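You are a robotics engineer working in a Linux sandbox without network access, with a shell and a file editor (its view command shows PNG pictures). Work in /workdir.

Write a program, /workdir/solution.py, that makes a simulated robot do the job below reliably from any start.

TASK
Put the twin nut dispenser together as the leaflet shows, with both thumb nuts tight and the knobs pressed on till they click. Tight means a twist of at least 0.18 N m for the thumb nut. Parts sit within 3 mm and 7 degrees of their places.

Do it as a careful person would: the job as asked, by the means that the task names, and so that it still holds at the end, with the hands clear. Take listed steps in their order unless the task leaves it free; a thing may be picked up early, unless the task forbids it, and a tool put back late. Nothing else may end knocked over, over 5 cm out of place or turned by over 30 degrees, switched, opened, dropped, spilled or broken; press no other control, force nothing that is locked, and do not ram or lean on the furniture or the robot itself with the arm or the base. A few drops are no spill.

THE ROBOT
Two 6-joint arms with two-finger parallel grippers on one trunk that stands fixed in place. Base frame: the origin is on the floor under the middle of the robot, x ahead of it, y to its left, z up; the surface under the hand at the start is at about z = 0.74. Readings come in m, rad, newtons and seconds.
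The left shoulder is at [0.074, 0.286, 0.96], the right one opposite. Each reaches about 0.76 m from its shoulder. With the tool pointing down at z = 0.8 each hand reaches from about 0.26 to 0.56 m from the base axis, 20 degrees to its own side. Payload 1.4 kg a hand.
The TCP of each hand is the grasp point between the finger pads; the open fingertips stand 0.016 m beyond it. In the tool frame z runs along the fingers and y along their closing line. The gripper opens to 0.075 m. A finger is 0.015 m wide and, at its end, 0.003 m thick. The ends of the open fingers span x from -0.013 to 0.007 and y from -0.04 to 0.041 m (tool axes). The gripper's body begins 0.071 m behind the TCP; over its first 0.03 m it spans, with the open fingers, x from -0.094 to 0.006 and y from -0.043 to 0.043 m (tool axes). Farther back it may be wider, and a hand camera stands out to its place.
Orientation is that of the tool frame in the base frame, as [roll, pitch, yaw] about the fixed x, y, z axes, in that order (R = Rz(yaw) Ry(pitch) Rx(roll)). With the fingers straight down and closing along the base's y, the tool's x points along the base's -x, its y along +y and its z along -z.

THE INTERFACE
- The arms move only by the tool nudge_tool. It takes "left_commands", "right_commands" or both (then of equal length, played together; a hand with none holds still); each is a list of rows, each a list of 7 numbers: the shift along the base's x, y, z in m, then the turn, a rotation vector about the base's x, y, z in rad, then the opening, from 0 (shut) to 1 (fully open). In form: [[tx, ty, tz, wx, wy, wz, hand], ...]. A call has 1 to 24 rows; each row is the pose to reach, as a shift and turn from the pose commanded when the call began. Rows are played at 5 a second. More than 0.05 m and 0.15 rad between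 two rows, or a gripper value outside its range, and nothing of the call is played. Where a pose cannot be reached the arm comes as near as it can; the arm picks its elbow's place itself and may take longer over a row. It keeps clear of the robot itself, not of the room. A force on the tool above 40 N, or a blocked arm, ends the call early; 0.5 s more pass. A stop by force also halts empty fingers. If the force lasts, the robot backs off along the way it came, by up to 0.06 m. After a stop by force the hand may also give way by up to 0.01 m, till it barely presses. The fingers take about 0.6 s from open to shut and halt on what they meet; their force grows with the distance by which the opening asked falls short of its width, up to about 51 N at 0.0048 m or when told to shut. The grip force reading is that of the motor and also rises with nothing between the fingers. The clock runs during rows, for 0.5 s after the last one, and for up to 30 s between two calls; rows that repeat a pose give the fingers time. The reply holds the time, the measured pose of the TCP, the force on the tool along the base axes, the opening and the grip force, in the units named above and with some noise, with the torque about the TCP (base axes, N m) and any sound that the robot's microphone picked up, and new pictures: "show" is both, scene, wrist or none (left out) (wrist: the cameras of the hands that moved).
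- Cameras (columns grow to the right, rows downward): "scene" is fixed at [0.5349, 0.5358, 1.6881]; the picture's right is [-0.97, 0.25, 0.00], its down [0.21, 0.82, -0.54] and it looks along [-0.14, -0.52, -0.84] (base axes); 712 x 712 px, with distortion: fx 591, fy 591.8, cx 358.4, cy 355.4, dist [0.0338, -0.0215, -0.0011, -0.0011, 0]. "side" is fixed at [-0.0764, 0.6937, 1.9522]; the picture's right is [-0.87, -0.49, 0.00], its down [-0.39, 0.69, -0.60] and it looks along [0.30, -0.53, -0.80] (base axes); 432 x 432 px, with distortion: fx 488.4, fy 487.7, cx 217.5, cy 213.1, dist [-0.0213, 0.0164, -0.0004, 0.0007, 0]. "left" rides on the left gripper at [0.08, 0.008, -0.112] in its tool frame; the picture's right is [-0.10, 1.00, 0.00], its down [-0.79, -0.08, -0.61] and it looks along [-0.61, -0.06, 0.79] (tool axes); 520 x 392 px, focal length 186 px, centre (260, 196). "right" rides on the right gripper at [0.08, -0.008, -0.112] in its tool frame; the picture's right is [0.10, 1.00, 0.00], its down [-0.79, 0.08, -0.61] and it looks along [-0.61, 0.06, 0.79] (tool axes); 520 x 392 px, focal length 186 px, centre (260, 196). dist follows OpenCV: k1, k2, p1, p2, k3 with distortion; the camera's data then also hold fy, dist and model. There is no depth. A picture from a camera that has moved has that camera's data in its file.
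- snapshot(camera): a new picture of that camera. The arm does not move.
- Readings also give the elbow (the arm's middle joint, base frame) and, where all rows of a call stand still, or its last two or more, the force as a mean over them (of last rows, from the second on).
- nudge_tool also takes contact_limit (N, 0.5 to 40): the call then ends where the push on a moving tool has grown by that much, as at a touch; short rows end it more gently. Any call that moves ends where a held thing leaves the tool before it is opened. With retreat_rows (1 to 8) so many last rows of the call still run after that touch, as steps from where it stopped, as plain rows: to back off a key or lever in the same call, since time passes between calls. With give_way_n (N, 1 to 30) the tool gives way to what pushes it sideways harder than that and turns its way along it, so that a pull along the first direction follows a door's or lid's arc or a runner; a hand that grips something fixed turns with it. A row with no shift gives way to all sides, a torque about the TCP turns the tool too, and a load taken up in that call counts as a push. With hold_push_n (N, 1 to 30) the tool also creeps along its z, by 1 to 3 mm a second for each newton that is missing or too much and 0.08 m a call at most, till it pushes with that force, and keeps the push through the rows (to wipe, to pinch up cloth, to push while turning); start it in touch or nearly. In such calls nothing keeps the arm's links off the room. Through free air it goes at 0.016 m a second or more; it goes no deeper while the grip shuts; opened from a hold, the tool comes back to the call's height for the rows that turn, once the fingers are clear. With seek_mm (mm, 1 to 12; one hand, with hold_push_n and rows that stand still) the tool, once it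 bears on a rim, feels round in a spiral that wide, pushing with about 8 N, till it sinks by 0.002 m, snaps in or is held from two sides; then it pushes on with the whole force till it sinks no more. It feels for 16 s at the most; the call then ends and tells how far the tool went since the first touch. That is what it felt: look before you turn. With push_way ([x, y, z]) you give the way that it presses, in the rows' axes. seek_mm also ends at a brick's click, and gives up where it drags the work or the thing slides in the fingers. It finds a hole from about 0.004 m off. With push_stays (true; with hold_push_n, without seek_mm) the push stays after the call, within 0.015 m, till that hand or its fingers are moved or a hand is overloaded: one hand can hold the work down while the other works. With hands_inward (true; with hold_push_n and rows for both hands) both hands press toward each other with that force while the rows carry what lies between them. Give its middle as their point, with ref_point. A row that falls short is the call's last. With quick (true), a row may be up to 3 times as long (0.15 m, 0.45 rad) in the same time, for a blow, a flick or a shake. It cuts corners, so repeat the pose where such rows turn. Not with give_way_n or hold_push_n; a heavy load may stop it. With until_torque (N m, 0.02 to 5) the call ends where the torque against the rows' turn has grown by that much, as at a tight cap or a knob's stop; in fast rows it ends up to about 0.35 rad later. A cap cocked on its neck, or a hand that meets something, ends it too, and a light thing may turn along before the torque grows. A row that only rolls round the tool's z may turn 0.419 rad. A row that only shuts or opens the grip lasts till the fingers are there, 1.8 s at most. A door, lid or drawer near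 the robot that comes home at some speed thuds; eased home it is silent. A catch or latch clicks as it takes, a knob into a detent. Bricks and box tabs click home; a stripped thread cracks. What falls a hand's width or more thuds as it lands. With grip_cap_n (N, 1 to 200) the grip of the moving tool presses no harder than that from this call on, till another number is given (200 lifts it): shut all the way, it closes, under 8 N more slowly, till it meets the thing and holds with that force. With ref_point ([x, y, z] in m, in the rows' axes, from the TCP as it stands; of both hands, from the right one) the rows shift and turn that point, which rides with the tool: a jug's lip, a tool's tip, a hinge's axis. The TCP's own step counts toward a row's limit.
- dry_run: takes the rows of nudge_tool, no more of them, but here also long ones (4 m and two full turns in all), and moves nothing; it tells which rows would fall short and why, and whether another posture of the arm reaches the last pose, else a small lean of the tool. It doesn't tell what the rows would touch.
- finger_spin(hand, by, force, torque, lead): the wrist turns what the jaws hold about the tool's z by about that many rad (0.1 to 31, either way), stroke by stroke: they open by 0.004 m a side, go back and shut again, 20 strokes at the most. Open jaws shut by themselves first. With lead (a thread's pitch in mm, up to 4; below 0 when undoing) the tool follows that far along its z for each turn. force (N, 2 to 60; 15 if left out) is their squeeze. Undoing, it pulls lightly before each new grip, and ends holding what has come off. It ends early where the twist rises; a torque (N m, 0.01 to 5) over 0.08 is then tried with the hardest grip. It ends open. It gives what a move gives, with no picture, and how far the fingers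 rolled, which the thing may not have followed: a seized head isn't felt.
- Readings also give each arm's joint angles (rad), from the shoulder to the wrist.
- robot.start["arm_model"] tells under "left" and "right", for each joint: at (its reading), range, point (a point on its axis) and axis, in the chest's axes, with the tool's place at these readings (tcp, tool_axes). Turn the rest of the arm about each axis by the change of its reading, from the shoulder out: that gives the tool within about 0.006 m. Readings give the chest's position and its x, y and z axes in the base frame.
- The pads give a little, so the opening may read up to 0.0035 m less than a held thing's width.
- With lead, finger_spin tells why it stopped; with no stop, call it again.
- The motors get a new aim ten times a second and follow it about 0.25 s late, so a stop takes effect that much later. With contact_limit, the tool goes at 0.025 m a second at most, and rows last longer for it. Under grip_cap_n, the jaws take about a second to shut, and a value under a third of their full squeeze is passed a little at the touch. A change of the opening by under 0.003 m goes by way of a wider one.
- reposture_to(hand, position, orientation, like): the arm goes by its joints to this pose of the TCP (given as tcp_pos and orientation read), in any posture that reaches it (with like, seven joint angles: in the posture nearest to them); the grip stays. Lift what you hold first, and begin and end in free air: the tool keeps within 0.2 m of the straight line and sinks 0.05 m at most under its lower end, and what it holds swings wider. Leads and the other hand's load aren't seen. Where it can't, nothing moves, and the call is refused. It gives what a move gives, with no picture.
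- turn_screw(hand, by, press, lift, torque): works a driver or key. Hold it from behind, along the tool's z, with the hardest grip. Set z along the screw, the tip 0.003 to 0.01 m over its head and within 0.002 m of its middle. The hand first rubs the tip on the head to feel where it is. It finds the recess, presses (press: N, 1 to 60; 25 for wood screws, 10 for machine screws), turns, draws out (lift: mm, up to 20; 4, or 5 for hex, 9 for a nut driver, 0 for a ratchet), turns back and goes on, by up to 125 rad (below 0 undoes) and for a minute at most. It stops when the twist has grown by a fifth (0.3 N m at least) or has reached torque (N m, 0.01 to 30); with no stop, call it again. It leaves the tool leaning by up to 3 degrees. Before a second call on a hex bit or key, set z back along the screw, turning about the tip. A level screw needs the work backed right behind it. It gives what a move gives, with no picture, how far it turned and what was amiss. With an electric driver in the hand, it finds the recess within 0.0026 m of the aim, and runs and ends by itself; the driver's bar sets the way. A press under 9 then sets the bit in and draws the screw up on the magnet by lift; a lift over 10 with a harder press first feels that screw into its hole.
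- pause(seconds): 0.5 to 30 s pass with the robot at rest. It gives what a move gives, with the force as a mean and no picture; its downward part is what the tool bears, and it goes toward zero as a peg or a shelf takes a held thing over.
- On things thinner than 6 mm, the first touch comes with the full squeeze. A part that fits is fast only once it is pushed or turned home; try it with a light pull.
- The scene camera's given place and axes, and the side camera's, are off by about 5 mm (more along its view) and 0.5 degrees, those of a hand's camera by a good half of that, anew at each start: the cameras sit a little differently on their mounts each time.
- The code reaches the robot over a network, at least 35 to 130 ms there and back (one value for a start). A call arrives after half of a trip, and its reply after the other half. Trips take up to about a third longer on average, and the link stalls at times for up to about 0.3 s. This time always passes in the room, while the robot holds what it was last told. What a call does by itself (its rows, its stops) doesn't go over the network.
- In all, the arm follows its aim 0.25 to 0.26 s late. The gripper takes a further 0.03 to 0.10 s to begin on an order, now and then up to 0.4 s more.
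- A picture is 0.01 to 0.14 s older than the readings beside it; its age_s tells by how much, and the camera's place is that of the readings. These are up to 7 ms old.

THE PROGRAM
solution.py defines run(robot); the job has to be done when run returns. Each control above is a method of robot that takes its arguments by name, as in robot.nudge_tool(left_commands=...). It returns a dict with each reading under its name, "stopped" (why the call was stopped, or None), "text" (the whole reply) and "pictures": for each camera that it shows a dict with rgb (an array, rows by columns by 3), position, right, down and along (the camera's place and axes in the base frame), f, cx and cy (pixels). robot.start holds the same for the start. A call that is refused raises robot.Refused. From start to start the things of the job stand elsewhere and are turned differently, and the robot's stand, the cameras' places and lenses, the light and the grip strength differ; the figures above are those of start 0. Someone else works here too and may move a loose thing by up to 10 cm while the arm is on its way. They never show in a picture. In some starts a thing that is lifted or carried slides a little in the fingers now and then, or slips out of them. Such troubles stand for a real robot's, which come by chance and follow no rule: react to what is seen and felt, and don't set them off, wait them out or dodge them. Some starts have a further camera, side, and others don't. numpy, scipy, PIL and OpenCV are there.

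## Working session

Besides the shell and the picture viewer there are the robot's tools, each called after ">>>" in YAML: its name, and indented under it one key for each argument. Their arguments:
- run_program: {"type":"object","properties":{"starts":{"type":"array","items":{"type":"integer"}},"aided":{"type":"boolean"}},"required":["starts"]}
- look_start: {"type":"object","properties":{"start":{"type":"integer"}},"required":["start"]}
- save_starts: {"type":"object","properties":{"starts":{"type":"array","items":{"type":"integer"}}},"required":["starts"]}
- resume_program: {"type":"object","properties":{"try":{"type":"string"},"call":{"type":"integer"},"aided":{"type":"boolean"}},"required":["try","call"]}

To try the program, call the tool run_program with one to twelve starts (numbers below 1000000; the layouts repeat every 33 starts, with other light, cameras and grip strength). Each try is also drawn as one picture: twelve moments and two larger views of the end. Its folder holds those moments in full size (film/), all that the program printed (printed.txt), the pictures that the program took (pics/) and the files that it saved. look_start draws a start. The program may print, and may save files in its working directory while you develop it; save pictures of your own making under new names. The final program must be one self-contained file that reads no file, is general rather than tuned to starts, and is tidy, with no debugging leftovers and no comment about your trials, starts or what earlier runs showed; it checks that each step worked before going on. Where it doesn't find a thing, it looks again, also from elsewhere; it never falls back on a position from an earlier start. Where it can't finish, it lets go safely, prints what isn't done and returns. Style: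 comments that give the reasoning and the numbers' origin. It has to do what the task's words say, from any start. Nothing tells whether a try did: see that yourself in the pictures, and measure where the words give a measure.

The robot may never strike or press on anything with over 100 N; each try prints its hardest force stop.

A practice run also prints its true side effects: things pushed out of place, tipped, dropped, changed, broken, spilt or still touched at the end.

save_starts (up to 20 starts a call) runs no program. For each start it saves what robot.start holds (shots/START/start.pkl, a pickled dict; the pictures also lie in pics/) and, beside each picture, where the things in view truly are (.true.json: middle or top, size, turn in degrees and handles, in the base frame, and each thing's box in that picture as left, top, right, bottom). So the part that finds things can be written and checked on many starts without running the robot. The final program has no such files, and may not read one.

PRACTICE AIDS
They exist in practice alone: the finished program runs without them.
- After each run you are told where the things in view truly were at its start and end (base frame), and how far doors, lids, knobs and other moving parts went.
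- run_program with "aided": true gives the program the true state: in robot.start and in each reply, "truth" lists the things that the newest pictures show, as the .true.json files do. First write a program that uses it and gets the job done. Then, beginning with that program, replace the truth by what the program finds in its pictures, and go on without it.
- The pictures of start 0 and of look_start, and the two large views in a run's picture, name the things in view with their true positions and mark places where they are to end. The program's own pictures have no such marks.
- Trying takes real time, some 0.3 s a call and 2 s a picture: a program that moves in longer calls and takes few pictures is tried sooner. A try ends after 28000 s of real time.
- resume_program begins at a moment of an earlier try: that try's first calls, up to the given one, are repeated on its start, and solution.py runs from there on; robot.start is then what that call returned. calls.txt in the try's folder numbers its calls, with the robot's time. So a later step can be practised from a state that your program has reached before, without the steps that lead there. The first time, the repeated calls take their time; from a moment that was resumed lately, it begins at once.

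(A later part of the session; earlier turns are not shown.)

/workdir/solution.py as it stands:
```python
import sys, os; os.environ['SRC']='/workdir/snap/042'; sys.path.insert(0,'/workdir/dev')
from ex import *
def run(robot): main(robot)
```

```bash
cd /workdir/dev; grep -v "steer\|look" /tmp/msw/log.txt | cut -c1-150 | head -40; cat /tmp/ma.txt /tmp/mb.txt | cut -c1-60
```

```text
  pick green ticket right tilt 48 w 54.0 at [0.637 -0.262 0.769] trust 0.88
    width 54.0 in hand [-3.1 0.0 -0.1 -0.0 -0.3 -0.0]
  TROUBLE 11 the green ticket has swung round in the fingers
  TROUBLE 16 the green ticket has swung round in the fingers
  put down [0.297 0.006 0.742]
  pick red ticket right tilt 48 w 54.0 at [0.635 -0.349 0.769] trust 0.88
    width 54.0 in hand [0.6 -0.0 1.0 0.0 -0.1 0.0]
    35 enter True [3.6 -2.9 1.9 -0.5 -0.8 0.1]
    sink False [-1.0 0.3 -4.3 0.0 0.2 -0.1] sag [-1 3 2 -0 -1 -0] band [6 17 7 12 11 9]
    leave
  TROUBLE 38 no grip takes the green ticket to its place
  TROUBLE 38 no grip takes the green ticket to its place
  TROUBLE 38 no grip takes the green ticket to its place
  TROUBLE 38 no grip takes the green ticket to its place
  TROUBLE 38 no grip takes the green ticket to its place
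  TROUBLE 38 no grip takes the green ticket to its place
  TROUBLE 38 no grip takes the green ticket to its place
  TROUBLE 38 no grip takes the green ticket to its place
  TROUBLE 38 no grip takes the green ticket to its place
  TROUBLE 38 no grip takes the green ticket to its place
Traceback (most recent call last):
  File "/workdir/dev/mock.py", line 76, in <module>
    r.bind(j); j.troubles=[]; t0=time.time()
         ^^^^^^^^^^^^
  File "/workdir/src/80_job.py", line 307, in assemble
    self.proceed()
    ~~~~~~~~~~~~^^
  File "/workdir/src/80_job.py", line 279, in proceed
    self.advance(seats)
    ~~~~~~~~~~~~^^^^^^^
  File "/workdir/dev/mock.py", line 44, in advance
    if b not in s.world.bodies and b.middle()[2]<.5 and not 
    ^^^^^^^^^^^^^^^^^^^^
  File "/workdir/dev/ex.py", line 50, in guard
    try: return fn(*a)
                ~~^^^^
  File "/workdir/src/80_job.py", line 181, in advance
    self.confirm(needed)
    ~~~~~~~~~~~~^^^^^^^^
  File "/workdir/src/65_eyes.py", line 85, in confirm
    self.inspect(body.middle(), 0.55)
    ~~~~~~~~~~~~^^^^^^^^^^^^^^^^^^^^^
  File "/workdir/dev/ex.py", line 69, in inspect
    def inspect(s,p,least): say('  inspect',f(p,3),least); s
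                                                           ~
  File "/workdir/src/65_eyes.py", line 63, in inspect
    self.world.discover(self.view, least)
    ~~~~~~~~~~~~~~~~~~~^^^^^^^^^^^^^^^^^^
  File "/workdir/src/40_world.py", line 252, in discover
    search = search or Search(view, self.table, [b.shape() f
                       ~~~~~~^^^^^^^^^^^^^^^^^^^^^^^^^^^^^^^
  File "/workdir/src/35_search.py", line 50, in __init__
    self.looks = np.zeros((YELLOW + 1, *view.size[::-1]), np
                                        ^^^^^^^^^
AttributeError: 'NoneType' object has no attribute 'size'
```

```bash
cd /workdir/dev; pkill -f mock.py; (python3 mock.py 18 0 1 2 3 4 5 6 7 8 9 10 11 12 13 14 > /tmp/ma.txt 2>&1 &) ; (python3 mock.py 15 16 17 19 20 21 22 23 24 25 26 27 28 29 30 31 32 > /tmp/mb.txt 2>&1 &); cd ..; awk 'length>128{print FILENAME": "FNR": "length}' src/*.py; cat src/10_geom.py | sed -n 1,60p; nproc
```

```text
src/35_search.py: 69: 130
src/35_search.py: 139: 130
src/40_world.py: 194: 131
src/50_plan.py: 101: 129
src/50_plan.py: 197: 129
src/50_plan.py: 203: 136
src/50_plan.py: 292: 129
src/60_motion.py: 78: 131
src/65_eyes.py: 57: 131
src/70_hands.py: 219: 130
src/80_job.py: 220: 134
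import cv2
import numpy as np
from scipy.spatial import KDTree
from scipy.spatial.transform import Rotation

MM = 0.001
DEG = np.pi / 180
EX, EY, EZ = np.eye(3)
TABLE = 0.74
# Materials. VAGUE hides what is behind it but has no edges that could be trusted.
NOTHING, VAGUE, BLACK, ORANGE, METAL, WHITE, BLUE, RED, GREEN, CLEAR, WOOD, YELLOW = range(12)


# ------------------------------------------------------------------ rigid motions

def rot(vector):
    return cv2.Rodrigues(np.asarray(vector, float).reshape(3, 1))[0]


def rotvec(matrix):
    return Rotation.from_matrix(matrix).as_rotvec()


def frame(p=(0, 0, 0), R=None):
    T = np.eye(4)
    T[:3, 3] = p
    if R is not None:
        T[:3, :3] = R
    return T


def turned(vector):
    return frame(R=rot(vector))


def at(x, y, z):
    return frame(np.array([x, y, z]) * MM)


def planar(x, y, z, yaw):
    return frame((x, y, z), rot(yaw * EZ))


def inverse(T):
    return frame(-T[:3, :3].T @ T[:3, 3], T[:3, :3].T)


def apply(T, points):
    """The points moved by T, which may be a stack of poses."""
    points = np.asarray(points, float)
    shift = T[..., :3, 3] if points.ndim == 1 else T[..., None, :3, 3]
    return points @ np.swapaxes(T[..., :3, :3], -1, -2) + shift


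def hinge(axis, angle, place=(0, 0, 0)):
    """Poses at a place, turned about axis 0, 1 or 2 by each of the angles."""
    i, j = (axis + 1) % 3, (axis + 2) % 3
    T = np.tile(frame(place), np.shape(angle) + (1, 1))
    T[..., i, i] = T[..., j, j] = np.cos(angle)
    T[..., j, i] = np.sin(angle)
2
```

```bash
cd /workdir; ls src; cat src/00* 2>/dev/null; sed -n 60,200p src/10_geom.py; cat src/20_parts.py
```

```text
10_geom.py
20_parts.py
25_arm.py
30_vision.py
35_search.py
40_world.py
50_plan.py
60_motion.py
65_eyes.py
70_hands.py
80_job.py
    T[..., j, i] = np.sin(angle)
    T[..., i, j] = -T[..., j, i]
    return T


def adjoint(T):
    """Takes a small step (shift, turn) in T's own axes to the same motion about the outer origin."""
    A = np.kron(np.eye(2), T[:3, :3])
    A[:3, 3:] = np.cross(T[:3, 3], T[:3, :3].T).T
    return A


def stepped(step):
    return frame(step[:3], rot(step[3:]))


def step_of(T):
    return np.r_[T[:3, 3], rotvec(T[:3, :3])]


def shifted(T, shift):
    return frame(shift) @ T


def nudged(T, step):
    """T shifted by step[:3] and turned about its own origin by step[3:], both in the outer axes."""
    return frame(T[:3, 3] + step[:3], rot(step[3:]) @ T[:3, :3])


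def difference(A, B):
    """The step that nudges B onto A."""
    return np.r_[A[:3, 3] - B[:3, 3], rotvec(A[:3, :3] @ B[:3, :3].T)]


def yaw_of(T):
    return np.arctan2(T[1, 0], T[0, 0])


def wrap(angle, period=2 * np.pi):
    return (angle + period / 2) % period - period / 2


def norm(v):
    return float(np.linalg.norm(v))


def ramp(x, zero, one):
    return np.clip((x - zero) / (one - zero), 0, 1)


def spread(shift, turn):
    """Six standard deviations from millimetres and degrees, each one number or three."""
    return np.r_[np.broadcast_to(shift, 3) * MM, np.broadcast_to(turn, 3) * DEG]


# ------------------------------------------------------------------ meshes (given in mm)

def circle(r, z, x=0, y=0, n=24):
    a = (np.arange(n) / n - 1 / 8) * 2 * np.pi
    return np.c_[x + r * np.cos(a), y + r * np.sin(a), np.full(n, z)]


def rectangle(w, d, z, x=0, y=0, n=4):
    corners = np.array([[1, -1], [1, 1], [-1, 1], [-1, -1], [1, -1]]) * [w / 2, d / 2] + [x, y]
    t = np.arange(n) * 4 / n
    return np.c_[np.interp(t, range(5), corners[:, 0]), np.interp(t, range(5), corners[:, 1]), np.full(n, z)]


def loft(stuff, *rings, tube=False):
    """A solid skinned over rings that run up its outside (and, for a tube, down its inside)."""
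    n, m = len(rings[0]), len(rings)
    faces = []
    for k in range(m if tube else m - 1):
        a, b = k * n, (k + 1) % m * n
        for i in range(n):
            j = (i + 1) % n
            faces += [(a + i, a + j, b + j), (a + i, b + j, b + i)]
    if not tube:
        top = (m - 1) * n
        for i in range(1, n - 1):
            faces += [(0, i + 1, i), (top, top + i, top + i + 1)]
    return np.vstack(rings), np.array(faces), stuff


def block(stuff, x0, x1, y0, y1, z0, z1):
    return loft(stuff, *[rectangle(x1 - x0, y1 - y0, z, (x0 + x1) / 2, (y0 + y1) / 2) for z in (z0, z1)])


def lathe(stuff, profile, x=0, n=24, tube=False):
    return loft(stuff, *[circle(r, z, x, n=n) for r, z in profile], tube=tube)


def stack(stuff, profile, x=0, y=0, tube=False):
    return loft(stuff, *[rectangle(w, d, z, x, y) for w, d, z in profile], tube=tube)


def placed(solid, T):
    return apply(T, solid[0]), solid[1], solid[2]


class Mesh:
    """A union of solids, with the edges that can show in a picture."""

    def __init__(self, *solids):
        starts = np.cumsum([0] + [len(s[0]) for s in solids])
        self.points = np.vstack([s[0] for s in solids]) * MM
        self.faces = np.vstack([s[1] + k for s, k in zip(solids, starts)])
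        self.stuff = np.concatenate([np.full(len(s[1]), s[2]) for s in solids])
        a, b, c = self.points[self.faces].transpose(1, 0, 2)
        self.normals = np.cross(b - a, c - a)
        self.normals /= np.linalg.norm(self.normals, axis=1, keepdims=True) + 1e-18
        sides = {}
        for f, (i, j, k) in enumerate(self.faces.tolist()):
            for pair in (i, j), (j, k), (k, i):
                sides.setdefault((min(pair), max(pair)), []).append(f)
        edges = np.array([(*pair, *fs) for pair, fs in sides.items() if len(fs) == 2])
        bend = np.einsum("ij,ij->i", self.normals[edges[:, 2]], self.normals[edges[:, 3]])
        self.edges = edges[bend < 0.9995]
        # Gentler bends are facets of a round surface: they show only as its outline.
        self.sharp = bend[bend < 0.9995] < np.cos(24 * DEG)
        self.low, self.high = self.points.min(0), self.points.max(0)

    def specks(self, count):
        """Points spread as evenly as can be over the surface, and their materials."""
        random = np.random.default_rng(0)
        corners = self.points[self.faces]
        area = np.linalg.norm(np.cross(corners[:, 1] - corners[:, 0], corners[:, 2] - corners[:, 0]), axis=1)
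        area *= np.where(self.stuff == VAGUE, 1e-9, 1)
        faces = random.choice(len(area), 30 * count, p=area / area.sum())
        points = np.einsum("ij,ijk->ik", random.dirichlet((1, 1, 1), len(faces)), corners[faces])
        chosen, apart = [], np.linalg.norm(points - points.mean(0), axis=1) + 1
        for _ in range(count):
            chosen.append(apart.argmax())
            apart = np.minimum(apart, np.linalg.norm(points - points[chosen[-1]], axis=1))
        return points[chosen], self.stuff[faces[chosen]]


# ------------------------------------------------------------------ the kit
# Sizes are in mm, measured by fitting these models to pictures of the kit. Each part's axes are those that it
# has in the finished dispenser, seen from the front: x to the right, y to the back, z up from its underside.

ALONG_Y = turned(-90 * DEG * EX)
STUD, STATION = 118, 48
DECK, POST_TOP, PLATE_TOP, STUD_TOP = 16, 88, 98, 110


def stand_solids():
    yield stack(BLACK, [(269.5, 112, 3.5), (269.5, 112, DECK - 1.2), (267, 109.5, DECK)], 0, -11.6)
    for s in -1, 1:
        yield stack(ORANGE, [(22, 72, DECK), (22, 52, POST_TOP)], s * STUD)
        yield lathe(METAL, [(3, POST_TOP), (3, STUD_TOP - 1), (2, STUD_TOP)], s * STUD, n=16)
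        yield lathe(BLACK, [(27.5, DECK), (27.5, 22.7), (23.4, 22.7), (23.4, DECK)], s * STATION, tube=True)
        yield stack(BLACK, [(61, 11, DECK), (61, 11, 26), (57, 7, 26), (57, 7, DECK)], s * STATION, -57, True)


def plate_solids():
    for s in -1, 1:
        yield loft(METAL, *[rectangle(85, 54, z, s * 42.5) for z in (0, 9.8)],
                   *[rectangle(33.2, 33.2, z, s * STATION) for z in (9.8, 0)], tube=True)
        yield loft(METAL, *[rectangle(46, 54, z, s * 108, n=16) for z in (0, 9.8)],
                   *[circle(3.6, z, s * STUD, n=16) for z in (9.8, 0)], tube=True)


def housing_solids():
    yield stack(BLACK, [(27, 27, 0), (31.8, 31.8, 2), (31.8, 31.8, 23), (57.8, 47.8, 23), (57.8, 47.8, 36)])
    yield block(VAGUE, -25, 25, -20, 20, 36, 37)
    # The notched walls, section by section; their top is chamfered on the outside.
    top = [(-28.9, 61.4), (-27.4, 63.3), (-7.7, 63.3), (-6.6, 61.4), (-4.31, 57.2), (-4.3, 45.8)]
    sections = [np.array([(x, 19.9, 36), (x, 23.9, 36), (x, 23.9, min(z - 0.01, 61.4)), (x, 22.4 if z > 62 else 23.9, z),
                          (x, 19.9, z)]) for x, z in top + [(-x, z) for x, z in top[::-1]]]
    side = [rectangle(w, 39.8, z, 24.9 + w / 2) for w, z in ((4, 36), (4, 61.4), (2.5, 63.3))]
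    for T in hinge(2, [0, np.pi]):
        yield placed(loft(BLACK, *sections), T)
        yield placed(loft(BLACK, *side), T)


def wheel_solids():
    """The wheel's origin is on its shaft, in the middle of the vanes."""
    solids = [lathe(WHITE, [(2.8, -44.7), (4.1, -43.2), (4.1, -18.2)], n=16), lathe(WHITE, [(4.1, 18.2), (4.1, 27.2)], n=16),
              lathe(BLUE, [(7.8, -18.2), (7.8, 18.2)], n=16)]
    solids += [placed(block(BLUE, -19.8, 19.8, -1.3, 1.3, -18.2, 18.2), turned(k * 60 * DEG * EZ)) for k in range(3)]
    return [placed(solid, ALONG_Y) for solid in solids]


def hopper_solids():
    yield stack(CLEAR, [(64.8, 54.2, 0), (64.8, 54.2, 7.3), (85.5, 55.3, 39.4), (85.5, 55.3, 103.8)])
    yield stack(WHITE, [(85.8, 55.4, 103.8), (85.8, 55.4, 108.1), (85, 54.6, 108.1), (85, 54.6, 103.8)], tube=True)


def lid_solids(colour):
    yield stack(colour, [(74, 43.6, 0), (78.2, 47.8, 2), (78.2, 47.8, 8.5), (87.5, 56.7, 8.5), (87.5, 56.7, 11.8),
                         (35, 12.8, 11.8), (35, 12.8, 26.7), (33.4, 11.2, 27.7)])


def ticket_solids(colour):
    yield block(colour, -27.1, 27.1, -1.7, 1.7, 0, 42)
    yield block(YELLOW, 1.2, 23.7, -1.75, 0, 15.5, 37.2)


def leaflet_solids():
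    """An A3 sheet that leans back by 30 degrees, and the foot that it stands on."""
    yield placed(block(WHITE, -210, 210, 0, 3, 0, 298), hinge(0, -30 * DEG, (0, 0, 2)))
    yield block(VAGUE, -210, 210, 10, 190, 0, 3)
    yield stack(VAGUE, [(300, 170, 3), (300, 10, 200)], 0, 125)


class Kind:
    """A part's shape, and the boxes (x0, x1, y0, y1, z0, z1) that the robot keeps clear of.

    period is the turn about z after which it looks the same (0: it is round); rest is the height of its origin
    where it is laid out."""

    def __init__(self, name, solids, boxes=None, period=360, rest=0):
        self.name, self.solids, self.period, self.rest = name, list(solids), period * DEG, rest * MM
        self.mesh = Mesh(*self.solids)
        self.boxes = np.array(boxes).reshape(-1, 3, 2) * MM if boxes else np.c_[self.mesh.low, self.mesh.high][None]
        self.middle = (self.mesh.low + self.mesh.high) / 2
        self.radius = norm(self.mesh.high - self.mesh.low) / 2
        self.specks, self.speck_stuff = self.mesh.specks(48)


STAND = Kind("stand", stand_solids(), [
    (-135, 135, -68, 45, 0, 16), (-78, 78, -63, 28, 16, 26), (107, 129, -36, 36, 16, 52), (-129, -107, -36, 36, 16, 52),
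    (107, 129, -31, 31, 52, 88), (-129, -107, -31, 31, 52, 88), (115, 121, -3, 3, 88, 110), (-121, -115, -3, 3, 88, 110)])
PLATE = Kind("bridge plate", plate_solids(), period=180)
CUP = Kind("cup", [lathe(WHITE, [(22, 0), (22.4, 8), (27.25, 41.6), (24.7, 41.6), (20, 4)], n=32)], period=0)
NUT = Kind("thumb nut", [lathe(BLACK, [(12.8, 5.4), (12.8, 15.4), (3.2, 15.9), (3.2, 5.4)], tube=True),
                         lathe(WOOD, [(6.9, 0), (6.9, 5.4)], n=16)], period=0)
HOUSING = Kind("housing", housing_solids(), [
    (-15, 15, -15, 15, 0, 23), (-29, 29, -24, 24, 23, 40), (-29, -25, -24, 24, 40, 63), (25, 29, -24, 24, 40, 63),
    (-29, 29, -24, -20, 40, 63), (-29, 29, 20, 24, 40, 63)], 180)
WHEEL = Kind("paddle wheel", wheel_solids(), [(-20, 20, -19, 19, -18, 18), (-4, 4, -45, 27, -4, 4)], rest=17.8)
KNOB = Kind("knob", [lathe(ORANGE, [(15, 0), (15, 12.1), (13.3, 12.6), (13.3, 17.1), (12.6, 18)])], period=0)
HOPPER = Kind("hopper", hopper_solids(),
              [(-33, 33, -28, 28, 0, 10), (-38, 38, -28, 28, 10, 24), (-43, 43, -28, 28, 24, 108)], 180)
LID_BOXES = [(-38, 38, -23, 23, 0, 8), (-44, 44, -28.5, 28.5, 8, 12), (-17, 17, -6, 6, 12, 27)]
RED_LID = Kind("red lid", lid_solids(RED), LID_BOXES, 180)
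GREEN_LID = Kind("green lid", lid_solids(GREEN), LID_BOXES, 180)
RED_TICKET = Kind("red ticket", ticket_solids(RED))
GREEN_TICKET = Kind("green ticket", ticket_solids(GREEN))
RACK = Kind("ticket rack", [block(VAGUE, -77, 77, -18, -3, 0, 18), block(VAGUE, -77, 77, 3, 18, 0, 18)])
LEAFLET = Kind("leaflet", leaflet_solids(), [(-210, 210, 0.577 * z, 190, z, z + 26) for z in range(0, 260, 26)])
TICKETS, LIDS = (RED_TICKET, GREEN_TICKET), (RED_LID, GREEN_LID)


def lying(kind, tip, spin=0):
    """A part on the table with its middle over the origin, spun about its z and then tipped about x (degrees)."""
    T = hinge(0, tip * DEG) @ hinge(2, spin * DEG)
    return shifted(T, -apply(T, kind.middle) * (1, 1, 0) - apply(T, kind.mesh.points)[:, 2].min() * EZ)


# The other ways in which parts come to rest after a fall. The cup's and the nut's angles are those of their flanks;
# a lid leans on its handle and one long edge.
TOPPLED = {kind: [lying(kind, *turn) for turn in turns] for kind, turns in {
    CUP: [(83,), (180,)], NUT: [(42.5,), (90,), (180,)], KNOB: [(90,), (180,)], HOUSING: [(90,), (90, 90), (180,)],
    HOPPER: [(90,), (90, 90)], **dict.fromkeys(LIDS, [(145,), (180,)]), **dict.fromkeys(TICKETS, [(90,), (-90,)])}.items()}


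def rests(kind, fallen):
    """The ways in which a part may lie on the table. A ticket cannot stand there."""
    return [frame(kind.rest * EZ)] * (kind not in TICKETS) + (TOPPLED.get(kind, []) if fallen else [])
```

```bash
cd /workdir; sed -n 1,20p src/25_arm.py; sed -n 60,300p src/25_arm.py; sed -n 136,150p src/35_search.py
```

```text
# ------------------------------------------------------------------ what is known, and how well

class Node:
    """Something with a pose that the pictures can correct. Its errors fill one slot of the shared covariance."""

    slot, trust = slice(0, 0), 1.0

    def motion(self):
        """How the node moves (about the base's origin) with each of the estimated errors."""
        J = self.parent.motion() if self.parent else np.zeros((6, Belief.SIZE))
        J[:, self.slot] += adjoint(self.pose())[:, :self.slot.stop - self.slot.start]
        return J

    def __init__(self, local, parent=None):
        self.local, self.parent = local, parent

    def pose(self):
        return self.parent.pose() @ self.local if self.parent else self.local
        self.nodes.append(node)
        self.loosen(node, sd)
        return node

    def forget(self, node, sd, about=None):
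        self.P[node.slot], self.P[:, node.slot] = 0, 0
        self.loosen(node, sd, about)

    def loosen(self, node, sd, about=None):
        """Adds doubt: sd is given in the node's own axes, or in those of the pose about."""
        root = np.diag(sd) if about is None else adjoint(inverse(node.pose()) @ about) * sd
        self.P[node.slot, node.slot] += root @ root.T

    def correct(self, change):
        for node in self.nodes:
            node.correct(change[node.slot])

    def saved(self):
        return self.P.copy(), [vars(node).copy() for node in self.nodes]

    def restore(self, saved):
        self.P = saved[0].copy()
        for node, state in zip(self.nodes, saved[1]):
            vars(node).update(state)

    def attach(self, body, parent, pose):
        """From now on the body, at this pose, moves with this parent (None: the table)."""
        F = np.eye(self.SIZE)
        F[body.slot] = adjoint(inverse(pose)) @ (body.motion() - (parent.motion() if parent else 0))
        self.P = F @ self.P @ F.T
        body.parent, body.local = parent, inverse(parent.pose()) @ pose if parent else pose

    def impose(self, body, pose, sd, about):
        """Takes in that the body has this pose on its parent; sd is infinite where that is not known."""
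        rows = adjoint(inverse(about) @ body.pose()) / sd[:, None]
        miss = step_of(inverse(about) @ pose @ inverse(body.pose()) @ about) / sd
        H = np.zeros_like(self.P)
        H[body.slot, body.slot] = rows.T @ rows
        self.P = self.narrowed(H)
        self.correct(self.P[:, body.slot] @ rows.T @ miss)

    def narrowed(self, information):
        P = np.linalg.solve(np.eye(self.SIZE) + self.P @ information, self.P)
        return (P + P.T) / 2


# ------------------------------------------------------------------ the arms
# Lengths and joint ranges are those of robot.start["arm_model"]; the left arm mirrors the right.

LIMITS = np.array([[-2.583, 3.019], [-1.536, 2.059], [0.035, 3.054], [-1.536, 1.536], [0.035, 3.107], [-2.059, 2.059]])
UPPER, FORE, CRANK, WRIST = 0.264, 0.245, 0.06, 0.074
DOWN = turned(np.pi * EY)
FLANGE = at(-44, 0, -166.3) @ DOWN
OPEN = 0.075
# The middle of the fingertips' pads.
PINCH = at(-1, 0, 7)
# Measured on this robot, joint by joint: how far the command has to lead (rad) before friction lets the joint
# follow, how far from its aim the joint then comes to rest, and its torque (N m) for each rad that it trails.
BAND = np.array([7, 17, 12, 12, 10, 8]) * 1e-3
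SCATTER = np.array([2.5, 4, 6, 3, 2.5, 2]) * 1e-3
STIFFNESS = np.array([80, 80, 80, 10, 10, 10])
# A finger as the hand's camera shows it, in mm: z, x of its far edge, y of its inner and outer face.
FIN = [(-66, -85, 3.5, 26.5), (-50, -63, 3, 24), (-25, -42, 2, 14.3), (-12, -29, 1, 7.7), (-4, -21, 0.3, 6.2),
       (6, -13, 0.1, 4.1), (14.4, -4, 0, 2.5)]
FINGERS = [Kind("finger", [loft(BLACK, *[rectangle(6.2 - x, y1 - y0, z, (6.2 + x) / 2, s * (y0 + y1) / 2)
                                         for z, x, y0, y1 in FIN]),
                           block(VAGUE, -96, 9, *sorted((0, s * 32)), -82, -62)]) for s in (1, -1)]
# Boxes round the upper arm, forearm, wrist and hand, to tell what they hide in a picture.
HIDING = {1: Mesh(block(VAGUE, -50, 50, -55, 55, -50, 310)), 2: Mesh(block(VAGUE, -50, 290, -48, 48, -20, 110)),
          3: Mesh(block(VAGUE, -50, 105, -50, 50, -115, 45)),
          5: Mesh(block(VAGUE, -96, 10, -48, 48, -108, -66), block(VAGUE, -84, -4, -40, 40, -175, -100))}
CAMERA_CASE = Mesh(block(VAGUE, 0, 102, -26, 26, -145, -92))
# Balls (x, y, z, radius) that fill the same links of the left arm and one finger, to keep them clear of the room.
# The links' are 5 mm too thick, since they are placed less exactly than the fingers.
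BALLS = {
    2: [(x, 0, 60, 47) for x in (0, 60, 120, 180, 245)],
    3: [(0, 0, -50, 47), (62, 0, -74, 47)],
    5: [(x, y, -87, 22) for x in (-10, -44, -78) for y in (-28, 0, 28)]
    + [(-44, 0, -122, 41), (-44, 0, -160, 41), (85, 8, -118, 21), (55, 6, -122, 13), (25, 4, -125, 13)]}
# At its root, a finger's far edge juts out to the whole width of the hand.
FIN_BALLS = np.array([(x, (y0 + y1) / 2, z, (y1 - y0) / 2) for z, far, y0, y1 in [*FIN, (-38, -53, 2.5, 19)]
                      for x in np.linspace(far + (y1 - y0) / 2, 6.2 - (y1 - y0) / 2, 3)]
                     + [(x, y, z, r) for x, z, r in ((-64, -52, 10), (-78, -58, 9), (-88, -58, 9)) for y in (11, 19)]) * MM
# The robot's own deck, pole and the arms' feet, in the base frame.
TRUNK = np.array([(-82, 163, -433, 433, 798, 862), (-100, 0, -50, 50, 862, 1700),
                  (15, 105, 255, 345, 862, 950), (15, 105, -345, -255, 862, 950)])
TRUNK_SHAPE = Mesh(*[block(VAGUE, *box) for box in TRUNK]), np.eye(4)


def links(side, q):
    """Frames of the six links for joint angles q (or a stack of them); the last is the tool's."""
    q = np.moveaxis(q, -1, 0)
    frames = [hinge(2, side * q[0], (0.06, -0.3 * side, 0.96))]
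    for joint in (hinge(1, q[1], (0.02, 0, 0)), hinge(1, q[2] - np.pi / 2, (0, 0, UPPER)),
                  hinge(1, q[3] - np.pi / 2, (FORE, 0, CRANK)), hinge(0, side * (np.pi / 2 - q[4]), (0, 0, -WRIST)),
                  hinge(2, -side * q[5]) @ FLANGE):
        frames.append(frames[-1] @ joint)
    return frames


def angles(side, T):
    """Joint angles for tool poses T, and the length that the arm has to spare (below 0: out of reach)."""
    T = T @ inverse(FLANGE)
    x, y, z = np.moveaxis(T[..., :3, 3] - (0.06, -0.3 * side, 0.96), -1, 0)
    azimuth = np.arctan2(y, x)
    T = hinge(2, -azimuth) @ T
    pitch, lean = np.arctan2(T[..., 0, 2], T[..., 2, 2]), -np.arcsin(np.clip(T[..., 1, 2], -1, 1))
    T = hinge(0, -lean) @ hinge(1, -pitch) @ T
    out, up = np.hypot(x, y) + WRIST * np.sin(pitch) - 0.02, z + WRIST * np.cos(pitch)
    far, fore = np.hypot(out, up), np.hypot(FORE, CRANK)
    shoulder = np.arctan2(out, up) - np.arccos(np.clip((UPPER ** 2 + far ** 2 - fore ** 2) / (2 * UPPER * far), -1, 1))
    elbow = np.arccos(np.clip((far ** 2 - UPPER ** 2 - fore ** 2) / (2 * UPPER * fore), -1, 1)) + np.arctan2(CRANK, FORE)
    q = [side * azimuth, shoulder, elbow, wrap(pitch - shoulder - elbow + np.pi), np.pi / 2 - side * lean,
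         -side * np.arctan2(T[..., 1, 0], T[..., 0, 0])]
    return np.stack(q, -1), UPPER + fore - far


def levers(q):
    """How strongly the arm's weight bends the shoulder, elbow and wrist."""
    fore = q[..., 1] + q[..., 2] - np.pi / 2
    hand = -0.12 * np.sin(fore + q[..., 3] - np.pi / 2)
    reach = FORE * np.cos(fore) + CRANK * np.sin(fore)
    zero = np.zeros_like(hand)
    return np.stack([zero, UPPER * np.sin(q[..., 1]) + 0.6 * reach + 0.3 * hand, reach + 0.6 * hand, hand, zero, zero], -1)


class Arm(Node):
    """Where an arm truly is for its readings: its foot, its joints' zeros and their bending are estimated,
    and a last small error at the tool (the wobble) that fades as the arm moves on."""

    PRIOR = np.r_[spread(10, 0.8), np.array([2, 2, 2, 3.5, 2.5, 2.5]) * DEG, [0.06] * 3, np.zeros(6)]
    WOBBLE = spread(0.9, 0.3)
    # The readings at which a call was stopped or fell short.
    balked = ()

    def __init__(self, name, reply):
        self.name, self.side = name, 1 if name == "right" else -1
        # The part in the hand, how it is held, the seat that it goes to, and how well it fitted the last picture.
        self.parent, self.held, self.grip, self.target, self.fitted = None, None, None, None, 0
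        self.foot = np.array([0.06, -0.3 * self.side, 0.96])
        self.errors = np.zeros(21)
        self.read(reply)
        self.command, self.opening, self.load = self.q.copy(), min(self.width, OPEN), np.zeros(6)
        # Rows are steps from the commanded pose, which is not told: after a stop the arm is astray from it.
        self.astray = False
        # How far each joint hangs off its command and how far friction makes it trail, with their covariance.
        self.sag, self.band = np.zeros(6), BAND.copy()
        self.doubt = [np.eye(2) * (0.2 * band) ** 2 for band in BAND]

    def read(self, reply):
        self.told = frame(reply[self.name + "_tcp_pos"],
                          Rotation.from_euler("xyz", reply[self.name + "_orientation"]).as_matrix())
        # The tool's pose is given with more digits than the joints' angles are.
        self.q = angles(self.side, self.told)[0]
        self.width, self.squeeze = reply[self.name + "_width"], reply[self.name + "_grasp_force"]

    def holds(self):
        return self.width > 0.4 * self.grip.width and self.squeeze > 2

    def correct(self, step):
        self.errors = self.errors + step

    def base(self):
        return shifted(stepped(self.errors[:6]), self.foot) @ frame(-self.foot)

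    def bent(self, q):
        return self.errors[6:12] + levers(q) * np.r_[0, self.errors[12:15], 0, 0]

    def frames(self, q):
        base = self.base()
        frames = [base @ link for link in links(self.side, q + self.bent(q))]
        return frames[:5] + [frames[5] @ stepped(self.errors[15:])]

    def tool(self, q):
        return self.frames(q)[5]

    def pose(self):
        return self.tool(self.q)

    def solve(self, T):
        """The readings at which the tool truly is at T, and the reach to spare."""
        true, spare = angles(self.side, inverse(self.base()) @ T @ inverse(stepped(self.errors[15:])))
        return true - self.bent(true - self.bent(true)), spare

    def screws(self, q):
        """The motion about the base's origin for a turn of each joint."""
        frames = self.frames(q)
        frames[5] = frames[5] @ inverse(FLANGE)
        signs = self.side, 1, 1, 1, -self.side, -self.side
        return np.array([s * adjoint(T)[:, 3 + axis] for T, axis, s in zip(frames, (2, 1, 1, 1, 0, 2), signs)]).T

    def steering(self, pose):
        """How a pose that rides on the tool moves, in its own axes, for a turn of each joint."""
        return adjoint(inverse(pose)) @ self.screws(self.q)

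    def motion(self):
        screws = self.screws(self.q)
        J = np.zeros((6, Belief.SIZE))
        J[:, self.slot] = np.c_[adjoint(frame(self.foot)), screws, (screws * levers(self.q))[:, 1:4], adjoint(self.pose())]
        return J

    def fingers(self):
        return [Body(kind, frame(s * self.width / 2 * EY), self) for kind, s in zip(FINGERS, (1, -1))]

    def shapes(self, own_camera):
        frames = self.frames(self.q)
        return ([(mesh, frames[k]) for k, mesh in HIDING.items()] + [finger.shape() for finger in self.fingers()]
                + [(CAMERA_CASE, frames[5])] * (not own_camera))

    def balls(self, q, width):
        """Centres and radii of the balls that fill the arm; the fingers' come last."""
        frames = self.frames(q)
        groups = [(frames[k], np.array(balls) * (1, -self.side, 1, 1) * MM) for k, balls in BALLS.items()]
        groups += [(frames[5], (FIN_BALLS + (0, width / 2, 0, 0)) * (1, s, 1, 1)) for s in (1, -1)]
        return (np.concatenate([apply(T, balls[:, :3]) for T, balls in groups], -2),
                np.concatenate([balls[:, 3] for _, balls in groups]))
            for score, pose in sorted(guesses, key=lambda guess: -guess[0]):
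                specks = apply(pose, kind.specks[:12])
                if len(tried) < most and all(np.linalg.norm(specks[:, None] - other, axis=2).min(1).max() > 0.25 * kind.radius
                                             or norm(specks.mean(0) - other[:12].mean(0)) > 0.5 * kind.radius for other in tried):
                    tried.append(apply(pose, kind.specks))
                    quality, pose = self.check(kind, pose)
                    weight = ramp(score, 0.2, 0.8) * credit(apply(pose, kind.middle), refuted)
                    found.append((quality * weight, weight, pose))
        quality, weight, pose = max(found, key=lambda entry: entry[0])
        if quality and kind.name in RIVALS:
            quality, pose = self.settle(kind, pose)
            quality *= weight
        return quality, pose
```

```bash
cd /workdir; cat dev/build.sh; head -5 snap/solution_041.py; awk 'length>120' src/*.py | wc -l; awk 'length>124{print FILENAME":"FNR":"$0}' src/*.py | sed 's/src\///' ; cat /tmp/ma.txt /tmp/mb.txt | cut -c1-60
```

```text
#!/bin/sh
cd /workdir && cat src/*.py > solution.py && python3 -m py_compile solution.py && wc solution.py
import cv2
import numpy as np
from scipy.spatial import KDTree
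from scipy.spatial.transform import Rotation

43
20_parts.py:44:    solids = [lathe(WHITE, [(2.8, -44.7), (4.1, -43.2), (4.1, -18.2)], n=16), lathe(WHITE, [(4.1, 18.2), (4.1, 27.2)], n=16),
30_vision.py:175:        free = (depth.max(0) > z - slack) & np.all(((depth > z - 2.5 * slack) | (owner == 0)) & (self.sides.T != VAGUE), axis=0)
35_search.py:69:        stuff = np.concatenate([cast(self.view, shapes, part, None)[2] for part in np.array_split(self.pixels.reshape(-1, 2), 8)])
35_search.py:108:        sd = spread((6, 45, 0), 0) if kind is LEAFLET else spread(np.array([1, 1, 0]) * (4 + 50 * kind.radius), (0, 0, turn))
35_search.py:135:            guesses, tried = self.guesses(kind, rest, np.arange(0, period or step, step) if yaws is None else yaws, region), []
35_search.py:138:                if len(tried) < most and all(np.linalg.norm(specks[:, None] - other, axis=2).min(1).max() > 0.25 * kind.radius
35_search.py:139:                                             or norm(specks.mean(0) - other[:12].mean(0)) > 0.5 * kind.radius for other in tried):
40_world.py:194:        return Kind(body.kind.name, [placed(solid, frame(T[:3, 3] / MM, T[:3, :3])) for kind, T in parts for solid in kind.solids])
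50_plan.py:101:        folded = [np.r_[q[0], a, b, c, np.pi / 2, q[5] * k] for a, b, c in ((-0.2, 1.75, 1.1), (-0.6, 2.2, 1.0)) for k in (1, 0)]
50_plan.py:197:           for kind, places in {CUP: [(15, 53, -12), (24, 47.5, 0)], NUT: [(3.5, 24.6, -1.7), (3.5, 24.6, -2.5), (1.5, 24.6, 0)],
50_plan.py:203:    g for yaw in (0, 180) for g in leaning(-48, 48, 12, tip=37, width=11.8, y=8, yaw=yaw, gap=8, rest=lying(RED_LID, 90), clumsy=np.inf)
50_plan.py:286:        self.rooms = [Room(self.world, arm, [self.body, *without], extra, other_arm=False) for arm in self.world.arms.values()]
50_plan.py:292:        tables = [grip_costs(room, self.grips, pose @ likenesses(kind), seat.shifts(), bool(seat.parent)) for room in self.rooms]
60_motion.py:78:            self.send({arm: commands[:count]}, {arm: openings[:count]}, show=show if count == len(commands) else "none", **options)
60_motion.py:135:        poses = [nudged(a, difference(b, a) * t) for a, b in zip([arm.pose(), *goals], goals) for t in np.linspace(0.2, 1, 5)]
65_eyes.py:57:        pose = polar(arm, np.clip(-arm.side * np.arctan2(y, x) / DEG, -80, 80), np.clip(np.hypot(x, y) - 0.12, 0.2, 0.44), 0.94, 0)
70_hands.py:159:        lead = np.clip(2 * ahead @ turns - 0.6 * np.sign(stroke) * (abs(stroke) > 0.7), -1, 1) * arm.band * (0.7 + 0.6 * size)
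70_hands.py:160:        loads = 0.6 * push * size * ahead @ give[:2] - push * give[2] + 0.2 * np.sin(1.9 * t) * give[5] * (seat.kind.period > 0)
70_hands.py:219:            if self.enter(arm, seat, stroke, aim) and (self.press(arm, seat, aim) if seat.kind is KNOB else self.sink(arm, seat)):
80_job.py:220:            if room[cost.argmin()] < 0.008 and body.kind not in SCENERY and self.set_aside(body, (grid[cost.argmin()], SWEPT + 0.02)):
```

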